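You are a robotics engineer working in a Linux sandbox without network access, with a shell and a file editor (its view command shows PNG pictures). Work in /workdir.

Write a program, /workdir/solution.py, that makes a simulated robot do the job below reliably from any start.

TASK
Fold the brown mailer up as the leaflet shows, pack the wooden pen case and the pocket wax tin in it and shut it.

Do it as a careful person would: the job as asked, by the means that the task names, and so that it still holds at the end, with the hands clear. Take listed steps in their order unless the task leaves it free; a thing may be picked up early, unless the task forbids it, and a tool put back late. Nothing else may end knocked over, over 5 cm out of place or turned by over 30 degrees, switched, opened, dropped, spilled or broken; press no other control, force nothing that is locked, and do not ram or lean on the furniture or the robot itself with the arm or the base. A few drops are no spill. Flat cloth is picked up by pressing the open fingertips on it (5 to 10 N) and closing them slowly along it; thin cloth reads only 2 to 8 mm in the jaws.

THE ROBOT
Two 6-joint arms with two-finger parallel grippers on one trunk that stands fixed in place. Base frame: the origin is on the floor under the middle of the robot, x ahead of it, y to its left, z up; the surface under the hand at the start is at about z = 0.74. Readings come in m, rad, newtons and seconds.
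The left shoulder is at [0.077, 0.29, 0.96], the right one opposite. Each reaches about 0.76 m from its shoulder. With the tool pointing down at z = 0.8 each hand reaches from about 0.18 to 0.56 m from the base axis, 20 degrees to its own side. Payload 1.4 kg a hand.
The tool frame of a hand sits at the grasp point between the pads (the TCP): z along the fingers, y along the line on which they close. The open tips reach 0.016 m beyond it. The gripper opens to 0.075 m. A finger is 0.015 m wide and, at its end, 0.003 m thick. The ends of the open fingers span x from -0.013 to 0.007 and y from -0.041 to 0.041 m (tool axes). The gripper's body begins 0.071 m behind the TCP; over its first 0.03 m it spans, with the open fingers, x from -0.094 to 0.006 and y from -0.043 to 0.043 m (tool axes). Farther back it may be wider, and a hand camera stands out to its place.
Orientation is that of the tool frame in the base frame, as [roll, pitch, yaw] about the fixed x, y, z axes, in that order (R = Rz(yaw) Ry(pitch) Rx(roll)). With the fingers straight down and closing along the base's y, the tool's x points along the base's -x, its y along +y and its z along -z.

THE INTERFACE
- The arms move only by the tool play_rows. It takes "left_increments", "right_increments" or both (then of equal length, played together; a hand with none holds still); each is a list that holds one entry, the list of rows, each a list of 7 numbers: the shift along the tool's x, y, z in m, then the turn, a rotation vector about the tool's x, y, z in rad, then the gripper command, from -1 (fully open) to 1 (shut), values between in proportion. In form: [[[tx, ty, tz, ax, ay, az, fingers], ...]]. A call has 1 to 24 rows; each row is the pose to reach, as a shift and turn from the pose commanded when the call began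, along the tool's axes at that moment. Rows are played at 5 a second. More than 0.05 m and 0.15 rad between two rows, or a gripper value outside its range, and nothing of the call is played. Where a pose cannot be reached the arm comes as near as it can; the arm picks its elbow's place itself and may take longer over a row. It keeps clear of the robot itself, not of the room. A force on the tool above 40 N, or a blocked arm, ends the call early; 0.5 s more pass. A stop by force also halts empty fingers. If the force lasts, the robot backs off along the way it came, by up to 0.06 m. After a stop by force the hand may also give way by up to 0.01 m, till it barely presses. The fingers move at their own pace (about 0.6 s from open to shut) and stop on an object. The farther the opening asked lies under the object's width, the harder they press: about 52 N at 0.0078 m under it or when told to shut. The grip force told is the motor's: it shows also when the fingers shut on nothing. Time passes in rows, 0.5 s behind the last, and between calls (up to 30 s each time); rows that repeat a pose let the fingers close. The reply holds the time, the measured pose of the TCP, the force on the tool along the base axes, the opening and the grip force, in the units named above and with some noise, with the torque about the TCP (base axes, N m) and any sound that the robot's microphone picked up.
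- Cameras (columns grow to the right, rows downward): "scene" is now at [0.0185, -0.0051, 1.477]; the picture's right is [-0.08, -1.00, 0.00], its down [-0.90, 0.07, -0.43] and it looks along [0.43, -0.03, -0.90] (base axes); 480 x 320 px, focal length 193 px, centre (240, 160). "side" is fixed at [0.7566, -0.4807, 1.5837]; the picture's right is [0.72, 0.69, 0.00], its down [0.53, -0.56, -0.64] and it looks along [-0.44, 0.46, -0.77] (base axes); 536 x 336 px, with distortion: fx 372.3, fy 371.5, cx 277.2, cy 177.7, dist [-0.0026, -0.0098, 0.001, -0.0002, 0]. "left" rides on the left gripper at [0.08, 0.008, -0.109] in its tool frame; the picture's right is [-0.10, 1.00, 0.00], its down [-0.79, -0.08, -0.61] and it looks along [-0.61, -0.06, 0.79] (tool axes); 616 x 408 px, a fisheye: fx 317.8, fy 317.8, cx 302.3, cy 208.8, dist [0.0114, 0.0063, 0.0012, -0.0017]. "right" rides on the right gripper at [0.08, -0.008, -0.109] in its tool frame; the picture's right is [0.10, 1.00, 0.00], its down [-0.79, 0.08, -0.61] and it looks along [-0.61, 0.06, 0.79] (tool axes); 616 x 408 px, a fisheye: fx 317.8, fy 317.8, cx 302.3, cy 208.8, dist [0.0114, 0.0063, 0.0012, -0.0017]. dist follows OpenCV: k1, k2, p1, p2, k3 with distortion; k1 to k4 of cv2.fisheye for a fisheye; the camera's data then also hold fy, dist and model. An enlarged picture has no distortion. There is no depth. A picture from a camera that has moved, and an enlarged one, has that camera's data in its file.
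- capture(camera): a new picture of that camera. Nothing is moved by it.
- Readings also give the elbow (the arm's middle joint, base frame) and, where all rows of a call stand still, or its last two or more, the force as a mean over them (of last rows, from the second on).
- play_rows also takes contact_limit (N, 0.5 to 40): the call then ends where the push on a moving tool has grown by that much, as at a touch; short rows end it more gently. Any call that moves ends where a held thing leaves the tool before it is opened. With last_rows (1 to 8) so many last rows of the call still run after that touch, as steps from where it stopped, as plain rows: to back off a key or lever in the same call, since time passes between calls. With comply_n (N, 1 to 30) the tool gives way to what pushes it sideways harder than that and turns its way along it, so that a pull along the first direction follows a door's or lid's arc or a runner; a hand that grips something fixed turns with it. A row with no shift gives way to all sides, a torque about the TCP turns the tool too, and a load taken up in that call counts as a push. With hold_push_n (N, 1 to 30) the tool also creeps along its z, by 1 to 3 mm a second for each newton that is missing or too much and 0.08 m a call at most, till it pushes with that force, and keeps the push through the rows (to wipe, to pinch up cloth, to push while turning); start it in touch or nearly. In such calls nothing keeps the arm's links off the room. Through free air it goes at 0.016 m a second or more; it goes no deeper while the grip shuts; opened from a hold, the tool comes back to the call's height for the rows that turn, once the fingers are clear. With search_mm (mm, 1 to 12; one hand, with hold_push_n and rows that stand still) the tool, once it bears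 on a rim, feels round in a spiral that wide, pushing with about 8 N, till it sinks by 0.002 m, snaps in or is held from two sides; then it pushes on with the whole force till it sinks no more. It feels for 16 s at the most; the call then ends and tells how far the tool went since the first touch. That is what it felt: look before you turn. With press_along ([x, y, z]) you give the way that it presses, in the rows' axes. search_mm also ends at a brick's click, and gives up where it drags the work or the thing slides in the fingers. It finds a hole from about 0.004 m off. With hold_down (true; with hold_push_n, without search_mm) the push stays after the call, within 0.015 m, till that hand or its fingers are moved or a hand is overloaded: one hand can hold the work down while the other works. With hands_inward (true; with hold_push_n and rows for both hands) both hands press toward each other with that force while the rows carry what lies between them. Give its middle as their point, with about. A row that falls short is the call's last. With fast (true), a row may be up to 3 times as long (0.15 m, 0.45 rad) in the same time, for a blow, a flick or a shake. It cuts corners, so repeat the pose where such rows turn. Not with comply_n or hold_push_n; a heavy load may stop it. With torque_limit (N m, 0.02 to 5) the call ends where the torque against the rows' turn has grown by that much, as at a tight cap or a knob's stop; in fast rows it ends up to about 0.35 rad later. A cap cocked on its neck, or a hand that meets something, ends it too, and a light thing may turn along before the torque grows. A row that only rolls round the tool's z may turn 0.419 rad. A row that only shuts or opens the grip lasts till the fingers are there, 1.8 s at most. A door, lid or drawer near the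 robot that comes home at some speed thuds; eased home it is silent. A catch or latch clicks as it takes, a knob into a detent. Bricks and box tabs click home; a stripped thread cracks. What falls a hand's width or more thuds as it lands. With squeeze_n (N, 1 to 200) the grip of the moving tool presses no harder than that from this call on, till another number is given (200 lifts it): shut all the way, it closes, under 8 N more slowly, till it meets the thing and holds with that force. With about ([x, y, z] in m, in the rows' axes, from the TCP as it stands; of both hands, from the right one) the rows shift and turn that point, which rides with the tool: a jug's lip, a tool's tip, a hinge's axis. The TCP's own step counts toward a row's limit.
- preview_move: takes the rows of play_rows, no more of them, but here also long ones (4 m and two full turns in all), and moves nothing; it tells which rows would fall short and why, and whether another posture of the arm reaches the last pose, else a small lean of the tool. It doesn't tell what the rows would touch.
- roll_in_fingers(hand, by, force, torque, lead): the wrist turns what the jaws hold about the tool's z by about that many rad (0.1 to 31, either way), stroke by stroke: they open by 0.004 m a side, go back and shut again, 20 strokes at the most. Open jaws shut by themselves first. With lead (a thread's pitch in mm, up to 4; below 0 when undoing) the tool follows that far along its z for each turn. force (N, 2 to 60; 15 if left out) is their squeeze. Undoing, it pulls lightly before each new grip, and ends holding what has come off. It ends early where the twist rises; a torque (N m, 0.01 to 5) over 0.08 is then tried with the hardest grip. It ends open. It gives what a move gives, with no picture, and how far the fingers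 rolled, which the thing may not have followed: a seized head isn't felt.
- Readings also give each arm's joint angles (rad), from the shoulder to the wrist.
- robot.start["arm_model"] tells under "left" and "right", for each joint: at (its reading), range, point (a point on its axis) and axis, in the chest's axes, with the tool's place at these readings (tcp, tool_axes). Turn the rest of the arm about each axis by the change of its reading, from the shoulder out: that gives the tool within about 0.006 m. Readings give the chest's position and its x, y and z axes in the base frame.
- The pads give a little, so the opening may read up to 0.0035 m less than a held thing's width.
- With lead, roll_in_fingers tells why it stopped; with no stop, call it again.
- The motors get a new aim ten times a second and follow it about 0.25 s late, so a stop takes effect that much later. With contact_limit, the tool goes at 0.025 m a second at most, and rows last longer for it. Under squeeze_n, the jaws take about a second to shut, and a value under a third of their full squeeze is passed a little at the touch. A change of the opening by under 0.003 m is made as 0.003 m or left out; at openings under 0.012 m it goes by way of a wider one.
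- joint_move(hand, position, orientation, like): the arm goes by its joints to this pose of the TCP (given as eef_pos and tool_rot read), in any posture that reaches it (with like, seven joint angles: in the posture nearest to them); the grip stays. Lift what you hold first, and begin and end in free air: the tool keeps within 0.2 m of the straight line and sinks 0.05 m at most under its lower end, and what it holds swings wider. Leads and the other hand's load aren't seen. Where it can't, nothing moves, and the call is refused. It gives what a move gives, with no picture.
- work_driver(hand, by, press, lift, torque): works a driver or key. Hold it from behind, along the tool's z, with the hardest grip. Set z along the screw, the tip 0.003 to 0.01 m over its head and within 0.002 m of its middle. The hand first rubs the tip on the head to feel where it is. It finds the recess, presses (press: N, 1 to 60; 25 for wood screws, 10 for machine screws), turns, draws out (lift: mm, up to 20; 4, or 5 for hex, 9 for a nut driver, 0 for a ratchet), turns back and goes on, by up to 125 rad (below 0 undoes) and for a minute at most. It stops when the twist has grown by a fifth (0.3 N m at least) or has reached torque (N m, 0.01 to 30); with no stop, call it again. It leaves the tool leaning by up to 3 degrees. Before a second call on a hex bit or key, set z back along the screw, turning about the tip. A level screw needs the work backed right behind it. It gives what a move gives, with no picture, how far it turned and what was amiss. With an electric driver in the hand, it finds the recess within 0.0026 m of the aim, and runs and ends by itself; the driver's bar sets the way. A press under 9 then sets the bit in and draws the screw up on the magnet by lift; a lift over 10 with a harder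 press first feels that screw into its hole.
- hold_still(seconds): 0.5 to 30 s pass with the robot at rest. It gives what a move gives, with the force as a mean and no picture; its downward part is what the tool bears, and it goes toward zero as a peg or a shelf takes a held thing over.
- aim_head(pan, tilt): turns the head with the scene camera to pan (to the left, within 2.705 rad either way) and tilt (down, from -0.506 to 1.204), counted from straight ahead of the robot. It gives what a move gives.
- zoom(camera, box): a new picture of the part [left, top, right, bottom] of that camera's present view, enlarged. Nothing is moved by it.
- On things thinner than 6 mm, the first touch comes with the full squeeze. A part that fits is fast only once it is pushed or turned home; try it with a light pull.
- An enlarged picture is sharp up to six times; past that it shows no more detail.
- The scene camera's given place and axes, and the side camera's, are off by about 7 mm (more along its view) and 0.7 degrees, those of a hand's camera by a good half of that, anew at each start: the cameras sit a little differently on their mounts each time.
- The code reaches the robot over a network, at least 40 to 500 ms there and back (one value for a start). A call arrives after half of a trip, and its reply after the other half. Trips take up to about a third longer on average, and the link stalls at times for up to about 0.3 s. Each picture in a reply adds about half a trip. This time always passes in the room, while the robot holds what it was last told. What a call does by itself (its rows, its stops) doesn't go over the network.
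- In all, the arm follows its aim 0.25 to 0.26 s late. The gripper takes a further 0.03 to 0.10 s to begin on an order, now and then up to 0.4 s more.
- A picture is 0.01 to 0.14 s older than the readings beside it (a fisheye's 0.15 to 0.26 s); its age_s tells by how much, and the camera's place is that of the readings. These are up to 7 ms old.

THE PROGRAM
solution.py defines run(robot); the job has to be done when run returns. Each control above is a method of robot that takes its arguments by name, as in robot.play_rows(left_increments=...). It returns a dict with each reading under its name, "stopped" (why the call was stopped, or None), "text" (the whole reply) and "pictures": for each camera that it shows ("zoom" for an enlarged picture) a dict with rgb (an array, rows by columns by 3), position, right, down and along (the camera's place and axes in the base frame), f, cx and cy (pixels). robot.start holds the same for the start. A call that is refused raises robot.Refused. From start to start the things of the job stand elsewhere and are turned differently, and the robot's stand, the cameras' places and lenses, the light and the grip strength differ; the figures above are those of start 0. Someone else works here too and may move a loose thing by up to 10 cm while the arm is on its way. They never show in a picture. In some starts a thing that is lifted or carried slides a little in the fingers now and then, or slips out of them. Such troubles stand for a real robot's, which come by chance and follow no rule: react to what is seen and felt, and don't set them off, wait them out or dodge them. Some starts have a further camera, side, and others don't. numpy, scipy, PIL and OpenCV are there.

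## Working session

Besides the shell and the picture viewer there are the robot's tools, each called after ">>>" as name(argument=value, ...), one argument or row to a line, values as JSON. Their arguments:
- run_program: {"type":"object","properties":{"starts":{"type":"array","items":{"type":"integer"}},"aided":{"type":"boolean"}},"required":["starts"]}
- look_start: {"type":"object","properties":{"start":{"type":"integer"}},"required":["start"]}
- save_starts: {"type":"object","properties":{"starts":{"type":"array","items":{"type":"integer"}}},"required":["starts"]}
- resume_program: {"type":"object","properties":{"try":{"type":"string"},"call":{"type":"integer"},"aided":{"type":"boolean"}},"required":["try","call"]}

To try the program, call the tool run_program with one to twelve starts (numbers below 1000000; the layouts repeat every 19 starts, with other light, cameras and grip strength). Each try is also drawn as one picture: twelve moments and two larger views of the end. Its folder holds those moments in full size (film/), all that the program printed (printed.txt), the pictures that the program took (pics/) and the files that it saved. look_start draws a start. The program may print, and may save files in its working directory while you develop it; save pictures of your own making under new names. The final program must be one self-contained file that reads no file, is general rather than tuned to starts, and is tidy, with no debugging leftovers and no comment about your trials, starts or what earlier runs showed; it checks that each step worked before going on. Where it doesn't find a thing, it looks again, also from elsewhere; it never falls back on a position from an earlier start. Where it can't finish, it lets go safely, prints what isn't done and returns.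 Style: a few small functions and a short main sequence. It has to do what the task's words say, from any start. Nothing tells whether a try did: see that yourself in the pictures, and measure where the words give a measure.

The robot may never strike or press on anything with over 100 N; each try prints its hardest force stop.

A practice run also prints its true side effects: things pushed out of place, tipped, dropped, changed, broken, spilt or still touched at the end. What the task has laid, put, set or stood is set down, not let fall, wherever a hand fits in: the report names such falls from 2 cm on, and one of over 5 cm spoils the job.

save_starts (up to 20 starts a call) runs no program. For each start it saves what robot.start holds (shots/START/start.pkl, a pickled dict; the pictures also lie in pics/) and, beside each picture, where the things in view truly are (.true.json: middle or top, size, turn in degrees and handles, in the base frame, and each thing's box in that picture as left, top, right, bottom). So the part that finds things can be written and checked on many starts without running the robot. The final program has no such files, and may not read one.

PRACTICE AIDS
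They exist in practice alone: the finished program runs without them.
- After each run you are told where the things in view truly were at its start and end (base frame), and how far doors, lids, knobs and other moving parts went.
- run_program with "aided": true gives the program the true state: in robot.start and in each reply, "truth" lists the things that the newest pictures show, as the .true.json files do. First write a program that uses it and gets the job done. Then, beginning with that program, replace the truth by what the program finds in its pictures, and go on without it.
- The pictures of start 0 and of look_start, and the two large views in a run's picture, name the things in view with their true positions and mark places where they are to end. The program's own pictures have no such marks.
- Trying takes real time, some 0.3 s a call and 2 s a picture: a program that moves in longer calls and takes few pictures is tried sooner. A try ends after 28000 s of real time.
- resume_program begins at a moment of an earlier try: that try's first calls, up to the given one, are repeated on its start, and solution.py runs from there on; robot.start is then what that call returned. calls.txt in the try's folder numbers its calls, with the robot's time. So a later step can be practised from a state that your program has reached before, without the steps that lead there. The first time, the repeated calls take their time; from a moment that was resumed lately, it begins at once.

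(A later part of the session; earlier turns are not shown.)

```bash
cd /workdir && cat src/lid.py src/main.py src/pack.py
```

```text
# ---------------------------------------------------------------- the lid

def sideways(arm, lean):
    """A hand's orientation in the flat blank's axes for pinching a flap of the lid: the fingers point toward the
    back wall and lean in from the hand's own end."""
    return rot('z', -arm.u * lean) @ np.array([[arm.u, 0, 0], [0, 0, -1], [0, arm.u, 0]])


def crease_tuck(rig, arm):
    """Pinches the tuck from above and folds it toward the lid."""
    def grip(lid, tuck):
        M = folded('tuck', {**rig.angles, 'lid': lid, 'tuck': tuck})
        return rig.box @ M @ pose([57 * arm.u, 262, 1.5], sideways(arm, 30))

    lid = rig.angles['lid']
    path = [grip(np.interp(a, [40, 85, 122], [max(lid, -22), -26, -50]), a) for a in np.linspace(40, 122, 16)]
    start = pose(grip(lid, rig.angles['tuck'])[:3, 3], path[0][:3, :3])
    clamp(rig, rig.other(arm))
    rig.go(arm, raised(drawn_back(start, 55), 15), drawn_back(start, 55), width=65)
    rig.settle(arm, 3)
    rig.go(arm, start, pace=15)
    rig.grip(arm, 0, 25); show(rig, arm, 'pinched')
    rig.play({arm: path})
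    rig.settle(arm, 3); show(rig, arm, 'folded')
    rig.call('hold_still', seconds=6)
    rig.play({arm: path[:4:-1]}); show(rig, arm, 'back')
    rig.grip(arm, 60)
    rig.go(arm, drawn_back(arm.aim, 60), raised(drawn_back(arm.aim, 80), 20), pace=20)
    rig.angles.update(lid=-20, tuck=65)
    park(rig, arm)
    unclamp(rig, rig.other(arm))


def bend_wing(rig, arm):
    """Pinches a wing from the side and turns it forward."""
    name = arm.name + ' wing'

    def grip(lid, a):
        M = folded(name, {**rig.angles, 'lid': lid, name: a})
        return rig.box @ M @ pose([120 * arm.u, 176, 1.5], sideways(arm, 66))

    path = [grip(np.interp(a, [20, 60], [-6, -15]), a) for a in np.linspace(max(rig.angles[name], 10), 100, 14)]
    start = pose(grip(rig.angles['lid'], rig.angles[name])[:3, 3], path[0][:3, :3])
    rig.go(arm, raised(drawn_back(start, 60), 40), drawn_back(start, 50), width=60)
    rig.settle(arm, 3)
    rig.go(arm, start, pace=15)
    rig.grip(arm, 0, 35); show(rig, arm, 'pinched')
    rig.play({arm: path}); show(rig, arm, 'turned')
    rig.call('hold_still', seconds=4)
    rig.play({arm: path[:6:-1]})
    rig.grip(arm, 40); show(rig, arm, 'open')
    rig.go(arm, drawn_back(arm.aim, 55), pace=20)
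    rig.angles.update({'lid': -16, name: 55})


def pinch_wing(rig, arm):
    """One fingertip pushes a bent wing round; the other goes behind the lid, and they pinch the fold flat."""
    name = arm.name + ' wing'
    R = folded('lid', {'back': 90, 'lid': max(rig.angles['lid'], -8)})[:3, :3] @ sideways(arm, 76)

    def row(a, newtons=0, off=0):
        p = apply(folded(name, {**rig.angles, name: a}), [128 * arm.u, 168, -1 - off])
        width = 39 * np.sin(np.radians(max(a, 90))) + np.interp(a, [110, 165], [22, 6])
        return rig.at(p, R, pad(R, width, [0, -1, 0])), rig.box[:3, 0] * -arm.u * newtons, width

    start = row(rig.angles[name] - 5, 0, 10)[0]
    rig.go(arm, drawn_back(start, 45), start, width=62, squeeze_n=20)
    rig.settle(arm, 2); show(rig, arm, 'before')
    sweep = np.linspace(rig.angles[name], 165, 20)
    rig.play({arm: [row(a, np.interp(a, [50, 100, 140, 165], [0, 2.5, 2, 0])) for a in sweep]}); show(rig, arm, 'swept')
    rig.grip(arm, 0, 20); show(rig, arm, 'pinched')
    rig.call('hold_still', seconds=1)
    rig.play({arm: [row(a) for a in np.linspace(160, 75, 11)]}); show(rig, arm, 'out')
    rig.go(arm, drawn_back(arm.aim, 60))
    rig.angles[name] = 97


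def crease_wing(rig, arm):
    clamp(rig, rig.other(arm), 'front')
    if rig.angles[arm.name + ' wing'] < 45:
        bend_wing(rig, arm)
    pinch_wing(rig, arm)
    unclamp(rig, rig.other(arm))


def shut_lid(rig, arm):
    """One fingertip folds the tuck down and the other goes behind the lid. The jaws ride on that ridge, keeping the
    tuck bent, till it has entered the box; then the hind fingertip presses the lid home."""
    def spot(name, y, lid, tuck=114):
        return apply(folded(name, {**rig.angles, 'lid': lid, 'tuck': tuck}), [25 * arm.u, y, -0.5])

    def row(p, way, ahead, width, forward, down):
        R = rot('x', ahead) @ held(rig, arm, 20, 0, 90)
        return rig.at(p, R, pad(R, width, [0, way, 0]) + lowest(R)), rig.box[:3, :3] @ [0, -forward, -down], width

    def onto(u):
        lid, tuck = np.interp(u, [0, 1], [start, middle]), np.interp(u, [0, 0.8], [rig.angles['tuck'], 114])
        return row(spot('tuck', 263 + 5 * u, lid, tuck), -1, np.interp(lid, [-20, 0], [15, 0]), np.interp(u, [0.65, 1], [72, 46]), 0, 1 + 4 * u)

    def riding(lid):
        p = spot('tuck', np.interp(lid, [5, 35], [268, 273]), lid)
        return row(p, -1, np.interp(lid, [25, 66], [0, 30]), 46, np.interp(lid, [5, 60], [0.4, -1.2]), np.interp(lid, [5, 40], [5, 4]))

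    def pressing(lid, u, down):
        return row(spot('lid', 189 + 6 * u, lid), 1, np.interp(u, [0, 0.5, 1], [30, 15, 8]), np.interp(u, [0, 0.4, 1], [46, 50, 72]),
                   np.interp(lid, [66, 72, 90], [-0.5, 1.5, 0]), down)

    start = rig.angles['lid']
    middle = max(5, start + 12)
    T = onto(0)[0]
    rig.go(arm, pose(rig.box[:3, 1] * -50) @ raised(T, 40), raised(T, 20), width=72, squeeze_n=25)
    rig.settle(arm, 2)
    rig.go(arm, T, pace=8)
    rig.play({arm: [onto(u) for u in np.linspace(0, 0.65, 9)]}); show(rig, arm, 'onto')
    rig.play({arm: [onto(u) for u in np.linspace(0.7, 1, 7)]}); show(rig, arm, 'astride')
    rig.play({arm: [riding(a) for a in np.linspace(middle, max(middle, 45), 14)]}); show(rig, arm, 'riding')
    rig.settle(arm, 5, 2)
    rig.play({arm: [riding(a) for a in np.linspace(max(middle, 47), 56, 4)]}); show(rig, arm, 'bent')
    rig.play({arm: [riding(a) for a in np.linspace(58, 66, 5)]}); show(rig, arm, 'bent')
    rig.play({arm: [pressing(67 + 8 * min(2 * u, 1), u, 4.5 + u) for u in np.linspace(0, 1, 10)]}); show(rig, arm, 'open')
    rig.play({arm: [pressing(a, 1, 6) for a in np.linspace(76, 90, 7)] + [pressing(90, 1, 12)] * 2}); show(rig, arm, 'home')
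    rig.call('hold_still', seconds=12)
    let_up(rig, arm, height=70); show(rig, arm, 'away')
    rig.angles.update(back=91, lid=91, tuck=89)
# ---------------------------------------------------------------- the job

def attempt(rig, what, act, *arguments):
    stage(rig, what)
    try:
        act(rig, *arguments)
    except (Trouble, rig.robot.Refused) as trouble:
        say('TROUBLE', trouble)
        recover(rig)
    rest(rig)
    look(rig)


def bring(rig):
    """Slides the mailer to the place where it is worked on, if it isn't there."""
    for _ in range(8):
        distance, angle = gap(rig.box, rig.box if rig.goal is None else rig.goal)
        if distance < 16 + 12 * bool(rig.latched) and angle < 6 + 3 * bool(rig.latched) or rig.angles['lid'] > 10:
            return
        attempt(rig, 'moving', carry if rig.angles['front'] > 40 else drag)
    raise Unfinished('moving the mailer into reach')


def until(rig, what, done, act, *arguments, tries=5):
    """Repeats a step, with a new look after each attempt, till it is seen to be done."""
    for _ in range(tries):
        if done():
            return
        bring(rig)
        attempt(rig, what, act, *arguments)
    if not done():
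        raise Unfinished(what)


def clear_table(rig):
    for name in WIDTH:
        until(rig, f'setting the {name} aside', lambda: not in_the_way(rig, name), set_aside, name)


def raise_wall(rig, arm, wall, flap, act):
    """Raises a long wall. Where that leaves it lying, its flap is pried up anew."""
    for _ in range(5):
        until(rig, f'lifting the {flap}', lambda: max(rig.angles[flap], rig.angles[wall]) > 9, pry, arm, flap)
        bring(rig)
        attempt(rig, f'the {wall} wall', act, arm)
        if rig.angles[wall] > 72:
            return
        if rig.angles[wall] < 25:
            rig.angles.update({wall: 0, flap: 0})
    raise Unfinished(f'the {wall} wall')


def raise_walls(rig):
    """Turns the blank's lid toward one hand, where both long walls are in reach, and raises them."""
    back = rig.left if abs(heading(rig.box)) < 90 else rig.right
    if once(rig, 'R'):
        x = apply(rig.box, RIM)[:, 0]
        rig.goal = pose([np.clip(x.max() - 240, 345, 395), -70 * back.side, TABLE], rot('z', 90 - 90 * back.side))
        rig.free = np.clip(x.min() + 10, 265, 290), min(x.max() - 60, 500)
    bring(rig)
    rig.loose = {'tuck'}
    until(rig, 'lifting the tuck', lambda: rig.angles['tuck'] > 9, pry, back, 'tuck')
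    rig.loose |= {'front'}
    if 'F' not in rig.finished: raise_wall(rig, rig.other(back), 'front', 'front', raise_front)
    rig.finished.add('F')
    rig.loose |= {'back', 'lid'}
    raise_wall(rig, back, 'back', 'tuck', raise_back)


def fold_sides(rig):
    """Turns the mailer's front toward the robot, folds the ears in, and then each side wall over them."""
    rig.goal = pose([388, 0, TABLE], rot('z', -90))
    for arm in rig.arms:
        ears = {f'{arm.name} {wall} ear' for wall in ('front', 'back')}
        rig.loose = {'front', 'back'} | ears
        until(rig, f'the {arm.name} ears', lambda: min(rig.angles[ear] for ear in ears) > 76, turn_ears, arm)
    for arm in rig.arms:
        rig.loose = {'front', 'back'} | {f'{arm.name} {part}' for part in ('outer', 'top', 'inner')}
        until(rig, f'the {arm.name} side wall', lambda: arm.name in rig.latched and rig.angles[arm.name + ' outer'] > 80,
              finish_side, arm, tries=9)
    rig.angles.update(front=89, back=89)
    rig.loose = {'lid', 'tuck'}


def pack_both(rig):
    until(rig, 'packing the pen case', lambda: packed(rig, 'pen case'), pack, 'pen case', tries=6)
    until(rig, 'making room for the tin', lambda: in_box(rig, 'pen case')[1] > 26, push_back, rig.right)
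    until(rig, 'packing the tin', lambda: packed(rig, 'tin'), pack, 'tin', tries=6)


def close(rig):
    until(rig, 'the tuck', lambda: rig.angles['tuck'] > 45, crease_tuck, rig.left)
    for arm in rig.arms:
        rig.loose = {'lid', 'tuck', arm.name + ' wing'}
        until(rig, f'the {arm.name} wing', lambda: rig.angles[arm.name + ' wing'] > 86, crease_wing, arm)
    rig.loose = {'lid', 'tuck'}
    until(rig, 'shutting the lid', lambda: rig.angles['lid'] > 80, shut_lid, rig.right, tries=2)


def job(rig):
    for step in (start_up, clear_table, raise_walls, fold_sides, pack_both, close):
        if step.__name__ not in rig.finished: step(rig)
        rig.finished.add(step.__name__)
# ---------------------------------------------------------------- moving the pen case and the tin

WIDTH = {'pen case': 36, 'tin': 51}
LEAN = {'pen case': 30, 'tin': 20}


def grasp(lean):
    """The hand's pose round an item, in the item's frame; it leans toward its camera, on the side of -X."""
    return pose([0, 0, 5], rot('y', -lean) @ DOWN) @ pose([np.interp(lean, [-15, 15], [6, -4]), 0, -5 * np.sin(np.radians(abs(lean)))])


def plan_move(rig, name, goals, leans):
    """The arm, its grasp and the item's first and last pose that keep best clear of joint limits and the platform."""
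    def room(arm, T):
        camera, body, bulge = apply(T, [[100, 0, -125], [-44, 0, -150], [-94, 0, -75]])[:, 0]
        return min(min(camera - 175, 610 - camera, body - 240, bulge - 175) / 150, *(margin(arm.side, raised(T, z)) for z in (0, 60)))

    plans = []
    turnings = [rig.items[name] @ slide([0, 0, a]) for a in range(0, 360, 15 if name == 'tin' else 180)]
    for arm in rig.arms:
        for k, grip in enumerate(map(grasp, leans)):
            first, last = (max(poses, key=lambda T: room(arm, T @ grip)) for poses in (turnings, goals(arm)))
            merit = min(room(arm, first @ grip), room(arm, last @ grip), 0.25) + arm.side * first[1, 3] / 1000 - k / 50
            plans.append((merit, arm, grip, first, last))
    return max(plans, key=lambda plan: plan[0])[1:]


def pick(rig, arm, name, item, grip):
    rig.go(arm, raised(item @ grip, 130), raised(item @ grip, 55), width=75)
    rig.settle(arm, 2)
    T = look_closely(rig, arm, name, item) @ grip
    rig.go(arm, raised(T, 30), pace=20)
    rig.go(arm, T, pace=12)
    rig.settle(arm, 2); show(rig, arm, 'round')
    rig.grip(arm, 0, 30); show(rig, arm, 'gripped')
    check_grip(arm, WIDTH[name], name)
    rig.go(arm, raised(T, 12), pace=8)
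    return T


def put_down(rig, arm, name, T):
    rig.go(arm, raised(T, 7), pace=15)
    rig.settle(arm, 2)
    rig.go(arm, T, pace=4); show(rig, arm, 'down')
    rig.go(arm, raised(T, max((arm.now() - T)[2, 3], 0)))
    rig.grip(arm, WIDTH[name] + 12)
    rig.go(arm, raised(T, 30), pace=10)


def in_the_way(rig, name):
    ends = apply(look_for(rig, name), np.outer([-1, 1], [57 * (name == 'pen case'), 0, 0]))
    return abs(ends[:, 1]).min() < 412


def set_aside(rig, name):
    """Moves an item out to its own side of the table, just clear of the top."""
    def goals(arm):
        return [pose([420, 440 * arm.side, TABLE], rot('z', -a * arm.side)) for a in ((0, 45, 90) if name == 'tin' else [0])]

    arm, grip, item, goal = plan_move(rig, name, goals, (LEAN[name], 0, -15, -30))
    pick(rig, arm, name, item, grip)
    rig.go(arm, raised(goal @ grip, 14), pace=25); show(rig, arm, 'carried')
    check_grip(arm, WIDTH[name], name)
    put_down(rig, arm, name, goal @ grip)
    rig.go(arm, raised(arm.aim, 50))


def in_box(rig, name):
    return apply(inv(rig.box), look_for(rig, name)[:3, 3])


def packed(rig, name):
    x, y, _ = in_box(rig, name)
    return abs(x) < 70 and abs(y) < 42


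def pack(rig, name):
    """Carries an item round the front of the lid and sets it down in the box."""
    def goals(arm):
        return [rig.box @ (pose([0, -3, 3], rot('z', 90 + 90 * arm.u)) if name == 'pen case' else pose([0, -20, 3], rot('z', 90)))]

    arm, grip, item, goal = plan_move(rig, name, goals, [LEAN[name]])
    origin = pick(rig, arm, name, item, grip)
    beside = pose(rig.box[:3, :3] @ [260 * arm.u, -25, 0]) @ goal @ grip
    rig.go(arm, raised(beside, 15), pace=25)
    T = goal @ look_in_hand(rig, arm, name, grip)
    try:
        rig.go(arm, raised(beside, 75), pose(rig.box[:3, 1] * -15) @ raised(T, 80), raised(T, 75), pace=28); show(rig, arm, 'over')
        T = goal @ look_in_hand(rig, arm, name, grip)
        rig.go(arm, raised(T, 75))
        rig.settle(arm, 2)
        put_down(rig, arm, name, T)
    except Trouble:
        if arm.width == 0 and arm.opening > 10:
            rig.go(arm, raised(arm.aim, (T - arm.aim)[2, 3] + 80), raised(beside, 80), raised(beside, 15), raised(origin, 15), pace=25)
            put_down(rig, arm, name, origin)
        raise
    rig.go(arm, raised(arm.aim, 110))


def push_back(rig, arm):
    """Slides the pen case against the back wall, to make room for the tin."""
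    R = held(rig, arm, 15, 5, 90)
    x, y, _ = apply(inv(rig.box), rig.items['pen case'][:3, 3])
    start = rig.at([x, max(y - 29, -32), 11], R)
    rig.go(arm, raised(start, 110), raised(start, 25), width=0)
    rig.settle(arm, 2)
    rig.go(arm, start, pace=12)
    rig.go(arm, rig.at([x, 17, 11], R), pace=5)
    rig.settle(arm, 2); show(rig, arm, 'pushed')
    rig.go(arm, rig.at([x, -5, 14], R), rig.at([x, -5, 120], R))
```

```bash
cd /workdir && cat src/box.py src/cam.py src/calib.py src/dbg.py src/go.py
```

```text
# ---------------------------------------------------------------- the mailer

TABLE = 740
# Right half of the flat blank's outline.
HALF = np.array([(0, -108.5), (5, -110), (9, -114), (10.5, -119), (98.5, -119), (98.5, -117.3), (126.5, -115.4),
                 (151.6, -101), (151.5, -64), (148.5, -60.5), (151, -59), (163, -59), (163, -55), (228.6, -52),
                 (228.6, 52), (163, 55), (163, 59), (151, 59), (148.5, 60.5), (151.5, 64), (151.5, 101), (126.5, 115.3),
                 (98.5, 117.3), (98.5, 120), (91, 120), (91, 122), (97, 123), (108, 128), (119.8, 138.2),
                 (130.7, 153.2), (142, 169.3), (142, 207), (91, 224.6), (91, 232), (85.3, 232), (85.3, 267),
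                 (83.8, 274.5), (79.5, 281), (73, 285.5), (65.3, 287), (0, 287)])
OUTLINE = np.r_[HALF, HALF[-2:0:-1] * [-1, 1]]


def both_halves(half):
    return half + [(-x, y) for x, y in half[::-1]]


def make_panels():
    """Each panel's parent, a point on its crease, the crease's axis and its convex outline in the flat blank."""
    ear = [(97.3, 60.5), (148.5, 60.5), (151.5, 64), (151.5, 101), (126.5, 115.3), (97.3, 117.3)]
    panels = {'floor': (None, 0, 0, both_halves([(100.7, -57.5), (100.7, 57.5)])),
              'front': ('floor', (0, -57.5), (-1, 0), both_halves([(98.5, -119), (98.5, -57.5)])),
              'back': ('floor', (0, 57.5), (1, 0), both_halves([(98.5, 57.5), (98.5, 119)])),
              'lid': ('back', (0, 118.6), (1, 0), both_halves([(91, 118.6), (91, 231)])),
              'tuck': ('lid', (0, 230), (1, 0), both_halves([(85.3, 230), (85.3, 267), (83.8, 274.5), (79.5, 281),
                                                             (73, 285.5), (65.3, 287)]))}
    for end, u in (('left', -1), ('right', 1)):
        for name, parent, shape in (
                ('front ear', 'front', [(x, -y) for x, y in ear]), ('back ear', 'back', ear),
                ('outer', 'floor', [(100.7, -59), (162.5, -59), (162.5, 59), (100.7, 59)]),
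                ('top', end + ' outer', [(161.8, -55), (168.8, -55), (168.8, 55), (161.8, 55)]),
                ('inner', end + ' top', [(168.8, -55), (228.6, -52), (228.6, 52), (168.8, 55)]),
                ('wing', 'lid', [(89.5, 122), (97, 123), (108, 128), (119.8, 138.2), (142, 169.3), (142, 207),
                                 (89.5, 225)])):
            panels[f'{end} {name}'] = parent, (u * shape[0][0], 0), (0, -u), [(u * x, y) for x, y in shape]
    return panels


PANELS = make_panels()


@lru_cache(4096)
def hinge(name, angle):
    return about(np.array([*PANELS[name][1], 1.5]), [*PANELS[name][2], 0], angle)


def folded(name, angles):
    """Where the creases' angles put this panel: from the flat blank's coordinates to the mailer's frame."""
    parent = PANELS[name][0]
    return folded(parent, angles) @ hinge(name, angles.get(name, 0)) if parent else np.eye(4)
# ---------------------------------------------------------------- pictures

class View:
    """One picture with its camera: T is the camera's pose (x right, y down, z along)."""

    def __init__(self, pic):
        self.rgb = np.asarray(pic['rgb'], np.float32)
        axes = Rotation.from_matrix(np.array([pic['right'], pic['down'], pic['along']]).T).as_matrix()
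        self.T = pose(np.array(pic['position']) * 1000, axes)
        self.f = np.array([pic['f'], pic.get('fy', pic['f'])])
        self.c = np.array([pic['cx'], pic['cy']]) - 0.5
        self.k = np.array(pic['dist']) if pic.get('model') == 'fisheye' else None

    def pixels(self, P, T=None):
        q = apply(inv(self.T if T is None else T), P)
        if self.k is None:
            return self.c + self.f * q[..., :2] / np.maximum(q[..., 2:], 1)
        r = np.linalg.norm(q[..., :2], axis=-1, keepdims=True) + 1e-9
        a = np.arctan2(r, q[..., 2:])
        return self.c + self.f * q[..., :2] / r * a * np.polyval([*self.k[::-1], 1], a * a)

    def inside(self, uv, rim=2):
        h, w = self.rgb.shape[:2]
        return (uv[..., 0] > rim) & (uv[..., 0] < w - 1 - rim) & (uv[..., 1] > rim) & (uv[..., 1] < h - 1 - rim)

    def sample(self, uv):
        uv = uv.astype(np.float32)
        return cv2.remap(self.rgb, uv[..., 0], uv[..., 1], cv2.INTER_LINEAR, borderMode=cv2.BORDER_REPLICATE)
# ---------------------------------------------------------------- learning where the hands truly are

DOWN = np.diag([-1.0, 1.0, -1.0])


def survey_poses(side, centre):
    x, y = np.clip(centre[0], 330, 400), side * np.clip(side * centre[1], -40, 120)
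    table = [(0, 50, 900, 0, 0, 0), (0, 140, 840, -90, 0, 0), (0, 40, 830, -90, -40, 0), (30, 20, 830, -30, -15, -25),
             (-20, 80, 830, 0, -45, 0), (-10, 100, 840, 45, 0, 0), (-20, 120, 840, -45, 20, 0), (-30, 20, 830, -60, 0, 15)]
    return [pose([x + dx, y + side * dy, z], rot('y', pitch) @ rot('x', side * roll) @ rot('z', side * yaw) @ DOWN) @ TIP
            for dx, dy, z, yaw, roll, pitch in table]


def survey(rig, arm):
    """Pictures of the flat blank from several postures: what the joints read and where the camera truly was."""
    shots, tips, drift = [], [], np.eye(4)
    for T in survey_poses(arm.side, rig.box[:3, 3]):
        if margin(arm.side, T) < 0.08:
            continue
        rig.go(arm, T, T, pace=42)
        view = View(rig.call('capture', camera=arm.name)['pictures'][arm.name])
        camera, information, count = fit_rim(view, inv(rig.box) @ drift @ view.T, (40, 25, 12, 6, 3, 3))
        tips.append([tip_pixel(view.rgb.mean(2), p) for p in view.pixels(apply(arm.read, TIPS))])
        if count > 70:
            drift = rig.box @ camera @ inv(view.T)
            shots.append((joints(arm.side, arm.read), camera, np.linalg.inv(information)))
    arm.view, arm.eye = view, inv(arm.read) @ view.T
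    park(rig, arm)
    return shots, np.median(tips, 0)


def calibrate(rig, surveys):
    """Finds the joints' zero errors, the cameras' mounts and the blank's pose that explain both surveys."""
    def residuals(x):
        box, out = rig.box @ slide(x[:3]), []
        for arm, (shots, tips), p in zip(rig.arms, surveys, x[3:].reshape(2, 12)):
            mount = arm.eye @ nudge(p[6:])
            for q, camera, spread in shots:
                E = inv(box @ camera) @ forward(arm.side, q + np.radians(p[:6]))[0] @ mount
                root = np.linalg.cholesky(spread + np.diag([1] * 3 + [0.3] * 3) ** 2)
                out += list(np.linalg.solve(root, np.r_[E[:3, 3], np.degrees(rotvec(E[:3, :3]))]))
            out += list((arm.view.pixels(TIPS, mount) - tips).ravel() / 0.5)
            out += list(p / np.repeat([1.5, 4, 0.8], [6, 3, 3]))
        return np.array(out)

    x = least_squares(residuals, np.zeros(27), loss='soft_l1', f_scale=2).x
    rig.box = rig.box @ slide(x[:3])
    for arm, p in zip(rig.arms, x[3:].reshape(2, 12)):
        arm.zero, arm.mount = np.radians(p[:6]), nudge(p[6:])
        arm.q = arm.q + arm.zero
        arm.aim = forward(arm.side, arm.q)[0]
import pickle, time, glob
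OUT = open('out.txt', 'w', buffering=1)
np.set_printoptions(precision=1, suppress=True, linewidth=220)
LOG = []
NAMES = {'front wall': 'front', 'back wall': 'back', 'lid': 'lid', 'tuck flap': 'tuck'}
for _e in ('left', 'right'):
    NAMES.update({f'{_e} {a}': f'{_e} {b}' for a, b in [('front ear', 'front ear'), ('back ear', 'back ear'), ('outer wall', 'outer'), ('wall top', 'top'), ('inner wall', 'inner'), ('lid wing', 'wing')]})


def say(*a, **k):
    print(*a, file=OUT, **k)


_call = Rig.call


def _logged(self, control, **kw):
    r = _call(self, control, **kw)
    self.n = getattr(self, 'n', 0) + 1
    self.last = {k: v for k, v in r.items() if k != 'pictures'} if 'left_eef_pos' in r else {**getattr(self, 'last', {}), 'truth': r.get('truth')}
    if not hasattr(self, 'tr'): self.tr, self.things = {}, {}
    self.fresh = set()
    for t in r.get('truth') or []:
        self.things[t['name']] = t
        if 'now' in t:
            self.tr[NAMES[t['name'][13:]]] = t['now']; self.fresh.add(NAMES[t['name'][13:]])
    for l in r['text'].split('\n'):
        if 'out of reach' in l or 'sound' in l or 'heard' in l or 'click' in l: say(self.n, '!!', l[:400])
    extra = set(r) - getattr(self, 'keys', set(r)) - {'truth'}; self.keys = getattr(self, 'keys', set()) | set(r)
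    extra = {k for k in extra if 'mean force' not in k and 'times' not in k and 'allow a turn' not in k and 'stopped in' not in k and 'taken' not in k and 'heard' not in k and 'out of reach' not in k}
    if extra: say(self.n, 'KEYS', {k: r[k] for k in extra})
    if r.get('stopped'): say(self.n, 'STOPPED', r['stopped'])
    if r.get('pictures'):
        LOG.append(dict(n=self.n, control=control, kw=kw, pictures=r['pictures'], tr=dict(self.tr), fresh=set(self.fresh), things=dict(self.things), box=self.box.copy(), angles=dict(self.angles), loose=set(self.loose), seen=dict(self.seen),
                        arms=[{k: v for k, v in vars(a).items() if k != 'view'} for a in self.arms], extra={k: getattr(self, k) for k in ('head', 'truth0', 'box0') if hasattr(self, k)}))
    return r


Rig.call = _logged


def short(n):
    return ''.join(w[0] for w in n.split()) if ' ' in n else n


def truth_pose(rig):
    t = rig.things['brown mailer']
    return pose([t['centre'][0] * 1000, t['centre'][1] * 1000, TABLE], rot('z', t['yaw']))


def truth_box(rig):
    return rig.box0 @ inv(rig.truth0) @ truth_pose(rig)


def state(rig, full=False):
    if 'brown mailer' not in rig.things: return ''
    d = inv(rig.box) @ truth_box(rig) if hasattr(rig, 'truth0') else np.eye(4)
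    t = rig.things['brown mailer']
    if not hasattr(rig, 'told') or full: rig.told = {}
    news = {k: v for k, v in rig.tr.items() if abs(v - rig.told.get(k, 0)) > 1.4}
    rig.told.update(news)
    return ' '.join('%s%s%.0f' % (short(k), '=' if k in rig.fresh else '~', v) for k, v in news.items()) + ' box%+.0f,%+.0f,%+.0f' % (d[0, 3], d[1, 3], heading(d)) + (' tilt%d' % t['tilt'] if t['tilt'] else '')


def fmt(v):
    return ','.join('%d' % round(x) for x in v)


def show(rig, arm, tag=''):
    T = arm.now()
    R = rig.box[:3, :3].T
    say(rig.n, tag, arm.name[0], fmt(apply(inv(rig.box), T[:3, 3])), 'e', fmt(R @ (T - arm.aim)[:3, 3]),
        'F', fmt(R @ rig.last[arm.name + '_wrist_force']), 'w%.0f g%.0f' % (arm.opening, rig.last[arm.name + '_grip_force']), state(rig))


def plain(o):
    return {k: ('View', vars(v)) if isinstance(v, View) else v for k, v in vars(o).items() if k not in ('robot', 'arms', 'left', 'right', 'backdrop', 'holder')}


def revive(d):
    for k, v in d.items():
        if isinstance(v, tuple) and len(v) == 2 and isinstance(v[0], str) and v[0] == 'View':
            d[k] = View.__new__(View); vars(d[k]).update(v[1])
    return d


def save(rig, name=None):
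    pickle.dump(LOG, open('log.pkl', 'wb'))
    if name:
        pickle.dump((plain(rig), [plain(a) for a in rig.arms]), open(f'state_{name}.pkl', 'wb'))
        say('STATE', name, 'call', rig.n)


def load(robot, run, name):
    rig = Rig(robot)
    d, arms = pickle.load(open(f'/workdir/runs/{run}/state_{name}.pkl', 'rb'))
    vars(rig).update(revive(d))
    rig.backdrop = brown_besides(rig.scene, rig.box0)
    for a, v in zip(rig.arms, arms):
        vars(a).update(revive(v))
        if 'cmd' in v and 'sent' not in v: a.sent = v['cmd'] @ inv(TIP)
    return rig


def peek(rig, p=(0, 0, 30), half=75):
    u = rig.scene.pixels(apply(rig.box, p))
    rig.call('zoom', camera='scene', box=[int(u[0] - half), int(u[1] - half / 1.5), int(u[0] + half), int(u[1] + half / 1.5)])


def guarded(rig, f, *a):
    try:
        f(rig, *a)
    except Trouble as e:
        say('TROUBLE', e)
    except Exception:
        import traceback; say('\n'.join(l[:150] for l in traceback.format_exc().split('\n') if '~~' not in l and '^^' not in l))
    say(state(rig, True))
    save(rig, "end")


def started(rig):
    rig.box0 = rig.box
    for arm in rig.arms: say(arm.zero * 1000, arm.mount[:3, 3])
    if rig.things:
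        rig.truth0 = truth_pose(rig)
        say('frame', (rig.box0 - rig.truth0)[:2, 3], heading(inv(rig.truth0) @ rig.box0))


def looked(rig, fit, box, angles):
    aided = hasattr(rig, 'truth0')
    d, e = inv(rig.box) @ box, inv(truth_box(rig)) @ box if aided else np.eye(4)
    out = ['%s%.0f' % (short(k), v) + ('/%.0f' % rig.tr[k] if aided and abs(v - rig.tr.get(k, v)) > 3.5 and k[-3:] not in ('top', 'ner') else '') for k, v in angles.items()
           if (k in rig.loose and abs(v - rig.seen[k]) > 3.5) or aided and k in rig.loose and abs(v - rig.tr.get(k, v)) > 6 and k[-3:] not in ('top', 'ner')]
    say(rig.n, 'LOOK', *out, 'q%.0f' % (100 * fit) if fit < 0.9 else '', 'box%+.0f,%+.0f,%+.0f' % (d[0, 3], d[1, 3], heading(d)) if gap(d, np.eye(4))[0] > 5 or abs(heading(d)) > 2.5 else '',
        'ERR%+.0f,%+.0f,%+.0f' % (e[0, 3], e[1, 3], heading(e)) if gap(e, np.eye(4))[0] > 3.5 or abs(heading(e)) > 1.5 else '')


def found(rig, name, item, score):
    t, err = rig.things.get({'pen case': 'wooden pen case', 'tin': 'pocket wax tin'}[name]), ''
    if t and hasattr(rig, 'truth0'):
        U = rig.box0 @ inv(rig.truth0) @ pose([t['centre'][0] * 1000, t['centre'][1] * 1000, t['centre'][2] * 1000 - 9], rot('z', t['yaw']))
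        err = 'err ' + fmt((item - U)[:3, 3]) + ' tilt %d' % t['tilt']
    say(rig.n, 'item', name, '%.2f' % score, fmt(item[:3, 3]), 'in box', fmt((inv(rig.box) @ item)[:3, 3]), '%.0f' % heading(inv(rig.box) @ item), err)
_until = until


def until(rig, what, *a, **k):
    if what in STOP_AT: bring(rig); raise Unfinished('STOP ' + what)
    if what not in rig.finished:
        _until(rig, what, *a, **k)
        if 'lifting' not in what: rig.finished.add(what)


def once(rig, what):
    new = what not in rig.finished
    rig.finished.add(what)
    return new


def stage(rig, what):
    say('##', what, 'call', rig.n, 't=%.0f' % rig.last['time'])
    pickle.dump((plain(rig), [plain(a) for a in rig.arms]), open(f'state_{rig.n}.pkl', 'wb'))


def main(rig):
    rig.finished = getattr(rig, 'finished', set())
    try:
        job(rig)
        say('DONE')
    except Unfinished as e:
        say('UNFINISHED', e)


STOP_AT = ()


def run(robot):
    guarded(Rig(robot), main)
```

```bash
cd /workdir && cat src/flat.py src/track.py src/items.py src/look.py
```

```text
# ---------------------------------------------------------------- finding the flat blank

def along_outline(poly, step=4):
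    """Points along a closed polygon and its outward normals there."""
    P, N = [], []
    for a, b in zip(poly, np.roll(poly, -1, 0)):
        length = np.linalg.norm(b - a)
        for u in np.arange(3, length - 2, step) if length > 7 else []:
            P.append([*(a + u * (b - a) / length), 2.8])
            N.append([(b - a)[1] / length, (a - b)[0] / length, 0])
    return np.array(P), np.array(N)


RIM, RIM_OUT = along_outline(OUTLINE)


def rim_edges(view, T, reach):
    """Where brown card meets grey table near each point of the outline, seen from the camera pose T."""
    uv = view.pixels(RIM, T)
    t = view.pixels(RIM + np.cross(RIM_OUT, [0, 0, 1]), T) - uv
    t /= np.linalg.norm(t, axis=1, keepdims=True) + 1e-9
    n = t[:, ::-1] * [1, -1]
    n *= np.sign(((view.pixels(RIM + RIM_OUT, T) - uv) * n).sum(1))[:, None]
    s = np.arange(-reach - 4, reach + 8.1, 0.5)
    c = sum(view.sample(uv[:, None] + s[None, :, None] * n[:, None] + k * t[:, None]) for k in (-1, 0, 1)) / 3
    warm = c[..., 0] - c[..., 2]
    drop = (warm[:, 6:-18] - warm[:, 10:-14]) * (c[:, 24:, 2] > 1.15 * c[:, :-24, 2])
    k, i = np.clip(drop.argmax(1), 1, drop.shape[1] - 2), np.arange(len(uv))
    a, b, c = drop[i, k - 1], drop[i, k], drop[i, k + 1]
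    shift = s[8:-16][k] + 0.5 * np.clip((a - c) / (2 * (a - 2 * b + c) - 1e-6), -1, 1)
    return uv + shift[:, None] * n, n, view.inside(uv, 4) & (b > 8)


def fit_rim(view, T, reaches, free=nudge, size=6):
    """Camera pose in the flat blank's frame, its information matrix and the number of edge points that agree."""
    for reach in reaches:
        e, n, ok = rim_edges(view, T, reach)
        if ok.sum() < 20:
            return T, np.eye(size), 0
        step = (lambda x: T @ free(x)) if size == 6 else (lambda x: free(x) @ T)
        r = least_squares(lambda x: ((view.pixels(RIM[ok], step(x)) - e[ok]) * n[ok]).sum(1), np.zeros(size),
                          loss='cauchy', f_scale=max(reach / 6, 0.5), x_scale='jac', max_nfev=25)
        T = step(r.x)
    return T, r.jac.T @ r.jac, int((abs(r.fun) < 1).sum())


def top_view(view, z, cell, x=(50, 850), y=(-650, 650)):
    """The picture laid on a level plane (rows along x, columns along y), the grid, and which cells it shows."""
    X, Y = np.meshgrid(np.arange(*x, cell), np.arange(*y, cell), indexing='ij')
    P = np.stack([X, Y, np.full(X.shape, z)], -1)
    uv, eye = view.pixels(P), view.T[:3, 3]
    clear = eye[0] + (X - eye[0]) * (eye[2] - 890) / (eye[2] - z) > 165
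    return view.sample(uv), P, view.inside(uv) & (clear | (eye[2] < 1300))


def table_tint(rgb, P, seen):
    """Log colour ratios (red to blue, green to blue) of the grey table."""
    c = np.log(rgb[seen & (abs(P[..., 0] - 420) < 200) & (abs(P[..., 1]) < 420)] + 4)
    c = c[c[:, 2] > np.percentile(c[:, 2], 45)]
    return np.median(c[:, :2] - c[:, 2:], 0)


def find_blank(view):
    """Pose of the flat blank in a head picture and how well its shape matches (0 to 1)."""
    cell = 5
    rgb, P, seen = top_view(view, TABLE + 3, cell)
    c = np.log(rgb + 4)
    brown = np.clip((c[..., 0] - c[..., 2] - table_tint(rgb, P, seen)[0] - 0.27) / 0.12, -1, 1) * seen
    brown = cv2.copyMakeBorder(brown.astype(np.float32), 64, 64, 64, 64, cv2.BORDER_CONSTANT)
    best = (-1,)
    for deg in range(0, 360, 3):
        shape = np.zeros((129, 129), np.uint8)
        cv2.fillPoly(shape, [np.round((OUTLINE @ rot('z', deg)[:2, :2].T / cell + 64)[:, ::-1] * 8).astype(np.int32)], 1, shift=3)
        ring = cv2.dilate(shape, np.ones((11, 11), np.uint8)) - shape
        score = cv2.matchTemplate(brown, (shape / shape.sum() - ring / ring.sum()).astype(np.float32) / 2, cv2.TM_CCORR)
        i = np.unravel_index(score.argmax(), score.shape)
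        best = max(best, (score[i], deg, i))
    M = pose([*P[best[2]][:2], TABLE], rot('z', best[1]))
    T = fit_rim(view, inv(M) @ view.T, (8, 4, 3), slide, 3)[0]
    return view.T @ inv(T), float(best[0])


def tip_pixel(grey, guess):
    """The end of the dark finger that stands up into the picture near this pixel."""
    u0, v0 = np.round(guess).astype(int) - 24
    crop = cv2.resize(cv2.GaussianBlur(grey[v0:v0 + 60, u0:u0 + 48], (0, 0), 0.6), None, fx=4, fy=4, interpolation=cv2.INTER_CUBIC)
    labels = cv2.connectedComponents((crop < (np.percentile(crop[-40:], 10) + np.median(crop[:100])) / 2).astype(np.uint8))[1]
    ys, xs = np.nonzero(labels == np.bincount(labels[-20:].ravel(), minlength=2)[1:].argmax() + 1)
    if len(ys) < 50:
        return guess
    top = np.sort(ys)[12]
    return np.array([u0 + (xs[ys < top + 20].mean() + 0.5) / 4 - 0.5, v0 + (top + 0.5) / 4 - 0.5])


TIPS = np.array([[5.5, -39.2, -0.5], [5.5, 39.2, -0.5]])
# ---------------------------------------------------------------- seeing how the mailer stands and is folded

def slab(name):
    """A panel's corners on both faces, and the ends and outward normals of its cut edges."""
    corners = np.array(PANELS[name][3], float)
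    creases = [(point, axis) for other, (parent, point, axis, _) in PANELS.items() if parent and name in (other, parent)]
    ends, normals = [], []
    for edge in np.stack([corners, np.roll(corners, -1, 0)], 1):
        if all(abs((edge - point) @ axis[::-1]).max() > 2 for point, axis in creases):
            n = np.cross(unit([*(edge[1] - edge[0]), 0]), UP)
            ends += [[*p, 1.5] for p in edge]
            normals.append(n * np.sign(n[:2] @ (edge[0] - corners.mean(0))))
    if name == 'lid':
        ends, normals = [(u * x, y, 0) for x, y in PRINT for u in (-1, 1)], [-UP] * len(PRINT)
    return np.array([(*p, z) for p in corners for z in (0, 3)] + ends), np.reshape(normals, (-1, 3))


PRINT = [(61, 161), (61, 169), (44, 187), (44, 191)]  # half length and Y of the lines of print on the lid's outside
SLABS = {name: slab(name) for name in PANELS}
LIMITS = {'front': (0, 110), 'back': (0, 110), 'lid': (-50, 94), 'tuck': (0, 125), 'ear': (-40, 130),
          'wing': (-20, 130), 'outer': (0, 91), 'inner': (0, 110), 'top': (0, 110)}


def placed(box, angles):
    """Each panel's frame and points in the room."""
    frames = {}
    for name, (parent, *_) in PANELS.items():
        frames[name] = frames[parent] @ hinge(name, angles[name]) if parent else box
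    return frames, {name: apply(T, SLABS[name][0]) for name, T in frames.items()}


def corners(box, angles):
    return np.vstack([P[:len(PANELS[name][3])] for name, P in placed(box, angles)[1].items()])


def sketch(view, box, angles):
    """The mailer as the camera would see it: 1 on card, and more on cut edges, the more they face the camera."""
    image = np.zeros(view.rgb.shape[:2], np.uint8)
    frames, points = placed(box, angles)
    for name in sorted(PANELS, key=lambda name: points[name][:len(PANELS[name][3]), 2].mean()):
        n = 2 * len(PANELS[name][3])
        uv = np.round(view.pixels(points[name]) * 16).astype(np.int32)
        cv2.fillConvexPoly(image, cv2.convexHull(uv[:n]), 1, shift=4)
        facing = SLABS[name][1] @ frames[name][:3, :3].T @ unit(view.T[:3, 3] - points[name][0])
        for a, b, share in zip(uv[n::2].tolist(), uv[n + 1::2].tolist(), facing):
            if share > 0.1:
                cv2.line(image, a, b, int(100 * min(share, 0.7)), shift=4)
    return image


def brownness(view):
    """From 1 for card to -1 for the table. Warm shadows lack the card's red; the dark platform speaks for neither."""
    light = view.rgb.mean(2)
    bright = np.percentile(light, 70)
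    tints = np.log(cv2.GaussianBlur(view.rgb, (0, 0), 0.6) + 20) @ np.float32([[1, 1.02], [0, -0.73], [-1, -0.23]])
    warm, red = np.moveaxis(tints - np.percentile(tints[light > 0.7 * bright], 30, axis=0), 2, 0)
    brown = np.clip((warm - 0.15) / 0.1, -1, np.where(cv2.dilate(cv2.blur(red, (3, 3)), np.ones((5, 5))) > 0.1, 1, -0.5))
    low = np.arange(len(light))[:, None] > view.pixels([175, 0, 890])[1]
    return np.float32(np.where(low & (brown < 0) & (light < 0.55 * bright), 0, brown))


def brown_besides(view, box):
    """Marks what else is brown behind the flat blank, such as the leaflet's drawings."""
    blank = cv2.dilate(sketch(view, box, dict.fromkeys(PANELS, 0)), np.ones((9, 9)))
    brown = cv2.dilate(np.uint8((brownness(view) > -0.3) & (blank == 0)), np.ones((2, 2)))
    brown[int(view.pixels([570, 0, TABLE])[1]):] = 0
    return view, np.float32(brown)


def evidence(view, backdrop):
    """For each pixel, how much it speaks for the mailer, and for a cut edge amid card."""
    card, (first, brown) = brownness(view), backdrop
    scale = view.f / first.f
    brown = cv2.warpAffine(brown, np.c_[np.diag(scale), view.c - scale * first.c], card.shape[::-1])
    grey = np.log(view.rgb.mean(2) + 15)
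    busy = cv2.GaussianBlur(abs(grey - cv2.medianBlur(grey, 5)), (0, 0), 1.1)
    amid = cv2.erode(np.uint8(cv2.blur(card, (3, 3)) > 0.2), np.ones((5, 5)))
    return np.minimum(card, 1 - brown), np.float32(amid * (np.tanh((busy - np.median(busy)) / 0.12) - 0.25) / 14)


def search_place(view, card, box, angles):
    """The pose, however far from this one, in which the mailer's outline covers most card."""
    small = cv2.copyMakeBorder(cv2.pyrDown(card), 60, 60, 60, 60, cv2.BORDER_CONSTANT)
    u, v = np.meshgrid(*[np.arange(-120, 121, 2)] * 2)
    best = (-np.inf,)
    for turn in range(-40, 41, 4):
        shape = cv2.pyrDown(np.float32(sketch(view, box @ slide([0, 0, turn]), angles) > 0))
        score = cv2.matchTemplate(small, shape, cv2.TM_CCORR) - np.hypot(u, v) / 2 - abs(turn)
        best = max(best, (score.max(), turn, u.flat[score.argmax()], v.flat[score.argmax()]))
    uv = view.pixels(apply(box, [[0, 0, 0], [1, 0, 0], [0, 1, 0]]))
    return box @ slide([*np.linalg.solve((uv[1:] - uv[0]).T, best[2:]), best[1]])


def fit_mailer(view, card, cut, box, angles, loose):
    """Searches from this pose and these angles for those that explain the picture best; gives a score with them. Each
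    quantity is varied in turn, both alone and with the others making up for it."""
    def state(x):
        return box @ slide(x[:3] * [1, 1, 0.4]), {**angles, **dict(zip(loose, x[3:]))}

    def rated(x):
        image = sketch(view, *state(x))
        return np.vdot(np.float32(image > 0), card) + np.vdot(np.float32(image), cut) - abs(x - start)[3:].clip(0, 15).sum(), x

    def scan(way, amounts):
        tried = np.unique(np.clip(best[1] + np.outer(amounts, way), low, high), axis=0)
        return max([best, *map(rated, tried)], key=lambda entry: entry[0])

    low, high = np.transpose([(-200, 200)] * 3 + [LIMITS[name.split()[-1]] for name in loose])
    start = np.clip([0.0, 0, 0] + [angles[name] for name in loose], low, high)
    best, alone = rated(start), np.eye(len(start))
    for step in (2, 1.5, 1, 0.5, 0.5):
        J = np.array([(view.pixels(corners(*state(best[1] + way))) - view.pixels(corners(*state(best[1])))).ravel() for way in alone])
        together = np.linalg.inv(J @ J.T + 0.3 * alone)
        for k, way in enumerate([*alone, *together / together.diagonal()[:, None]]):
            best = scan(way, np.arange(-160, 161, 4) if step > 1 and 3 <= k < len(start) else step * np.array([-9, -6, -3, 3, 6, 9]))
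            best = scan(way, step * np.array([-2, -1, 1, 2]))
    return best[0], *state(best[1])


def track(view, backdrop, box, guesses, loose):
    """How well the mailer's outline is borne out in a head picture (1 at best), with its pose and angles."""
    card, cut = evidence(view, backdrop)
    starts = [(box, angles) for angles in guesses]
    starts += [(far, angles) for angles in guesses for far in [search_place(view, card, box, angles)]
               if gap(far, box)[0] > 6 or gap(far, box)[1] > 3]
    fits = [fit_mailer(view, card, cut, *start, sorted(loose, key=list(PANELS).index)) for start in starts]
    _, box, angles = max(fits, key=lambda fit: fit[0] + 40 * (fit is fits[0]))
    shape = np.uint8(sketch(view, box, angles) > 0)
    inner, outer = (shape != change(shape, np.ones((11, 11))) for change in (cv2.erode, cv2.dilate))
    return (card[inner].sum() - card[outer].sum()) / (abs(card[inner | outer]).sum() + 1), box, angles
# ---------------------------------------------------------------- seeing the pen case and the tin
# An item's frame lies under its middle; the pen case's X runs along it.

TOP = 18
TOPS = {'pen case': np.array([(75, -18), (75, 18), (-75, 18), (-75, -18)]),
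        'tin': 23.5 * np.array([(np.cos(a), np.sin(a)) for a in np.arange(12) * np.pi / 6])}
TINTS = {'pen case': [0, 2, -1], 'tin': [-2, 2, 0]}  # pale wood, green label


def match_item(view, name, frame, reach, cell, turns):
    """The pose near this frame at which the item's top stands out best all round its rim, and how well (1 at best)."""
    rim, out = along_outline(TOPS[name], 2)
    r = int(np.linalg.norm(rim[:, :2], axis=1).max() / cell) + 2
    X, Y = np.meshgrid(*[cell * np.arange(-n - r, n + r + 1) for n in np.int32(np.divide(reach, cell))])
    uv = view.pixels(apply(frame, np.dstack([X, Y, np.full(X.shape, TOP)])))
    tint = cv2.GaussianBlur(np.log(view.sample(uv) + 20) @ np.float32(TINTS[name]), (0, 0), 1.0)
    slope = np.dstack([cv2.Sobel(tint, -1, 1, 0), cv2.Sobel(tint, -1, 0, 1)]) / 8
    slope *= np.float32(view.inside(uv)[..., None] / np.hypot(np.linalg.norm(slope, axis=2, keepdims=True), 0.02))
    best = (-1, 0, 0, 0)
    for turn in turns if name == 'pen case' else [0]:
        shape, (u, v, _) = np.zeros((2 * r + 1, 2 * r + 1, 2), np.float32), np.int32(np.round(rim @ rot('z', turn).T / cell)).T + r
        np.add.at(shape, (v, u), -(out @ rot('z', turn).T)[:, :2] / len(rim))
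        _, score, _, (u, v) = cv2.minMaxLoc(cv2.matchTemplate(slope, shape, cv2.TM_CCORR))
        best = max(best, (score, X[v + r, u + r], Y[v + r, u + r], turn))
    return frame @ slide(best[1:]), best[0]


def find_item(view, name, frame, reach, turn=90):
    rough = match_item(view, name, frame, reach, 3, np.arange(-turn, turn + 1, 3))[0]
    return match_item(view, name, rough, (6, 6), 1, np.arange(-3, 3.1, 0.5))
# ---------------------------------------------------------------- looking

def head_view(rig, P=None, rim=12):
    """A new head picture: all of it, or enlarged round these points."""
    if P is None:
        view = View(rig.call('capture', camera='scene')['pictures']['scene'])
    else:
        uv, size = rig.scene.pixels(P), np.array(rig.scene.rgb.shape[1::-1])
        low, high = uv.min(0) - rim, uv.max(0) + rim
        half = size / 2 * np.clip(max((high - low) / size), 1 / 6, 0.98)
        middle = np.clip((low + high) / 2, half, size - half)
        box = [int(v) for v in (*(middle - half), *(middle + half))]
        view = View(rig.call('zoom', camera='scene', box=box)['pictures']['zoom'])
    view.T = view.T @ rig.head
    return view


def hand_view(rig, arm):
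    view = View(rig.call('capture', camera=arm.name)['pictures'][arm.name])
    view.T = arm.now() @ inv(arm.read) @ view.T @ arm.mount
    return view


def look_for_blank(rig):
    """Finds the flat blank with the head, which turns elsewhere if it isn't seen straight ahead."""
    for pan, tilt in ((0, 1.1), (0, 0.95), (0.4, 1.1), (-0.4, 1.1)):
        rig.call('aim_head', pan=pan, tilt=tilt)
        rig.call('hold_still', seconds=1)
        rig.scene = head_view(rig)
        box, score = find_blank(rig.scene); say('blank %.2f' % score)
        if score > 0.45:
            return box
    raise Unfinished('finding the mailer')


def start_up(rig):
    """Finds the blank, and uses it as the target on which both hands and the head are calibrated."""
    rest(rig)
    seen = look_for_blank(rig)
    for _ in range(3):
        rig.box = seen
        surveys = [survey(rig, arm) for arm in rig.arms]
        seen = look_for_blank(rig)
        if gap(seen, rig.box)[0] < 6 and min(len(shots) for shots, _ in surveys) > 2:
            break
    else:
        raise Unfinished('measuring the mailer')
    calibrate(rig, surveys)
    rest(rig)
    view = head_view(rig, apply(seen, RIM))
    rig.head = inv(view.T) @ rig.box @ fit_rim(view, inv(seen) @ view.T, (12, 6, 3, 3))[0]
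    rig.scene.T = rig.scene.T @ rig.head
    rig.backdrop = brown_besides(rig.scene, rig.box); started(rig)


def guesses(rig):
    """The angles that a step should have left, those from before it, and those of a side that has sprung back out."""
    sprung = [{**rig.angles, end + ' outer': 52, end + ' top': 45, end + ' inner': 64}
              for end in SIDE if end + ' outer' in rig.loose and rig.angles[end + ' outer'] > 80]
    changed = any(abs(rig.seen[name] - rig.angles[name]) > 8 for name in PANELS)
    return [rig.angles, *[rig.seen] * changed, *sprung]


def observe(rig, box, tried, loose, rim):
    view = head_view(rig, np.vstack([corners(box, angles) for angles in tried]), rim)
    fit, box, angles = track(view, rig.backdrop, box, tried, loose)
    if rim > 12 or not view.inside(view.pixels(corners(box, angles))).all():
        return track(head_view(rig, corners(box, angles)), rig.backdrop, box, [angles], loose)
    return fit, box, angles


def look(rig):
    """Brings the mailer's pose and angles up to date; looks wider and assumes less while they don't fit."""
    best = observe(rig, rig.box, guesses(rig), rig.loose, 12)
    for turn, loose in ((0, rig.loose), (70, rig.loose), (-70, rig.loose), (0, set(PANELS) - {'floor'})):
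        if best[0] < 0.73:
            say('poor fit %.2f' % best[0])
            best = max(best, observe(rig, rig.box @ slide([0, 0, turn]), guesses(rig), loose, 45), key=lambda seen: seen[0])
    looked(rig, *best)
    if best[0] < 0.6:
        raise Unfinished('finding the mailer again')
    rig.box, rig.seen = best[1:]
    for end in SIDE:
        if rig.seen[end + ' outer'] > 80:
            rig.seen.update({end + ' outer': 90, end + ' top': 90, end + ' inner': 90})
    rig.angles.update(rig.seen)


def sightings(rig, name):
    """Likely poses of an item, with their scores: in the box, on the table, and then as the hands see the table."""
    if rig.latched:
        inside = rig.box @ pose([0, 0, 3])
        yield find_item(head_view(rig, corners(rig.box, rig.angles)), name, inside, (70, 45), 40)
    table = pose([430, 0, TABLE]), (310, 640)
    rough = find_item(head_view(rig), name, *table)[0]
    yield find_item(head_view(rig, apply(rough, [[0, 0, 0]]), 35), name, rough, (24, 24), 15)
    for x, y, spin in ((265, 420, 68), (360, 480, 20), (400, 300, 68)):
        for arm in rig.arms:
            rig.go(arm, pose([x, y * arm.side, 960], rot('z', -spin * arm.side) @ DOWN), pace=42)
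            view = hand_view(rig, arm)
            park(rig, arm)
            yield find_item(view, name, *table)


def look_for(rig, name):
    for item, score in sightings(rig, name):
        found(rig, name, item, score)
        if score > 0.68:
            rig.items[name] = item
            return item
    raise Unfinished(f'finding the {name}')


def look_closely(rig, arm, name, item):
    """An item's pose as seen from the hand that hovers over it."""
    seen, score = find_item(hand_view(rig, arm), name, item, (120, 120), 39); found(rig, name, seen, score)
    if score < 0.55 or gap(seen, item)[0] > 25 or gap(seen, item)[1] > 15:
        raise Trouble(f'the {name} is no longer where it was')
    return seen


def look_in_hand(rig, arm, name, grip):
    """The hand's pose in the frame of the item that it holds."""
    check_grip(arm, WIDTH[name], name)
    seen, score = find_item(hand_view(rig, arm), name, arm.now() @ inv(grip), (25, 9), 6); found(rig, name, seen, score)
    return inv(seen) @ arm.now() if score > 0.5 else grip
```

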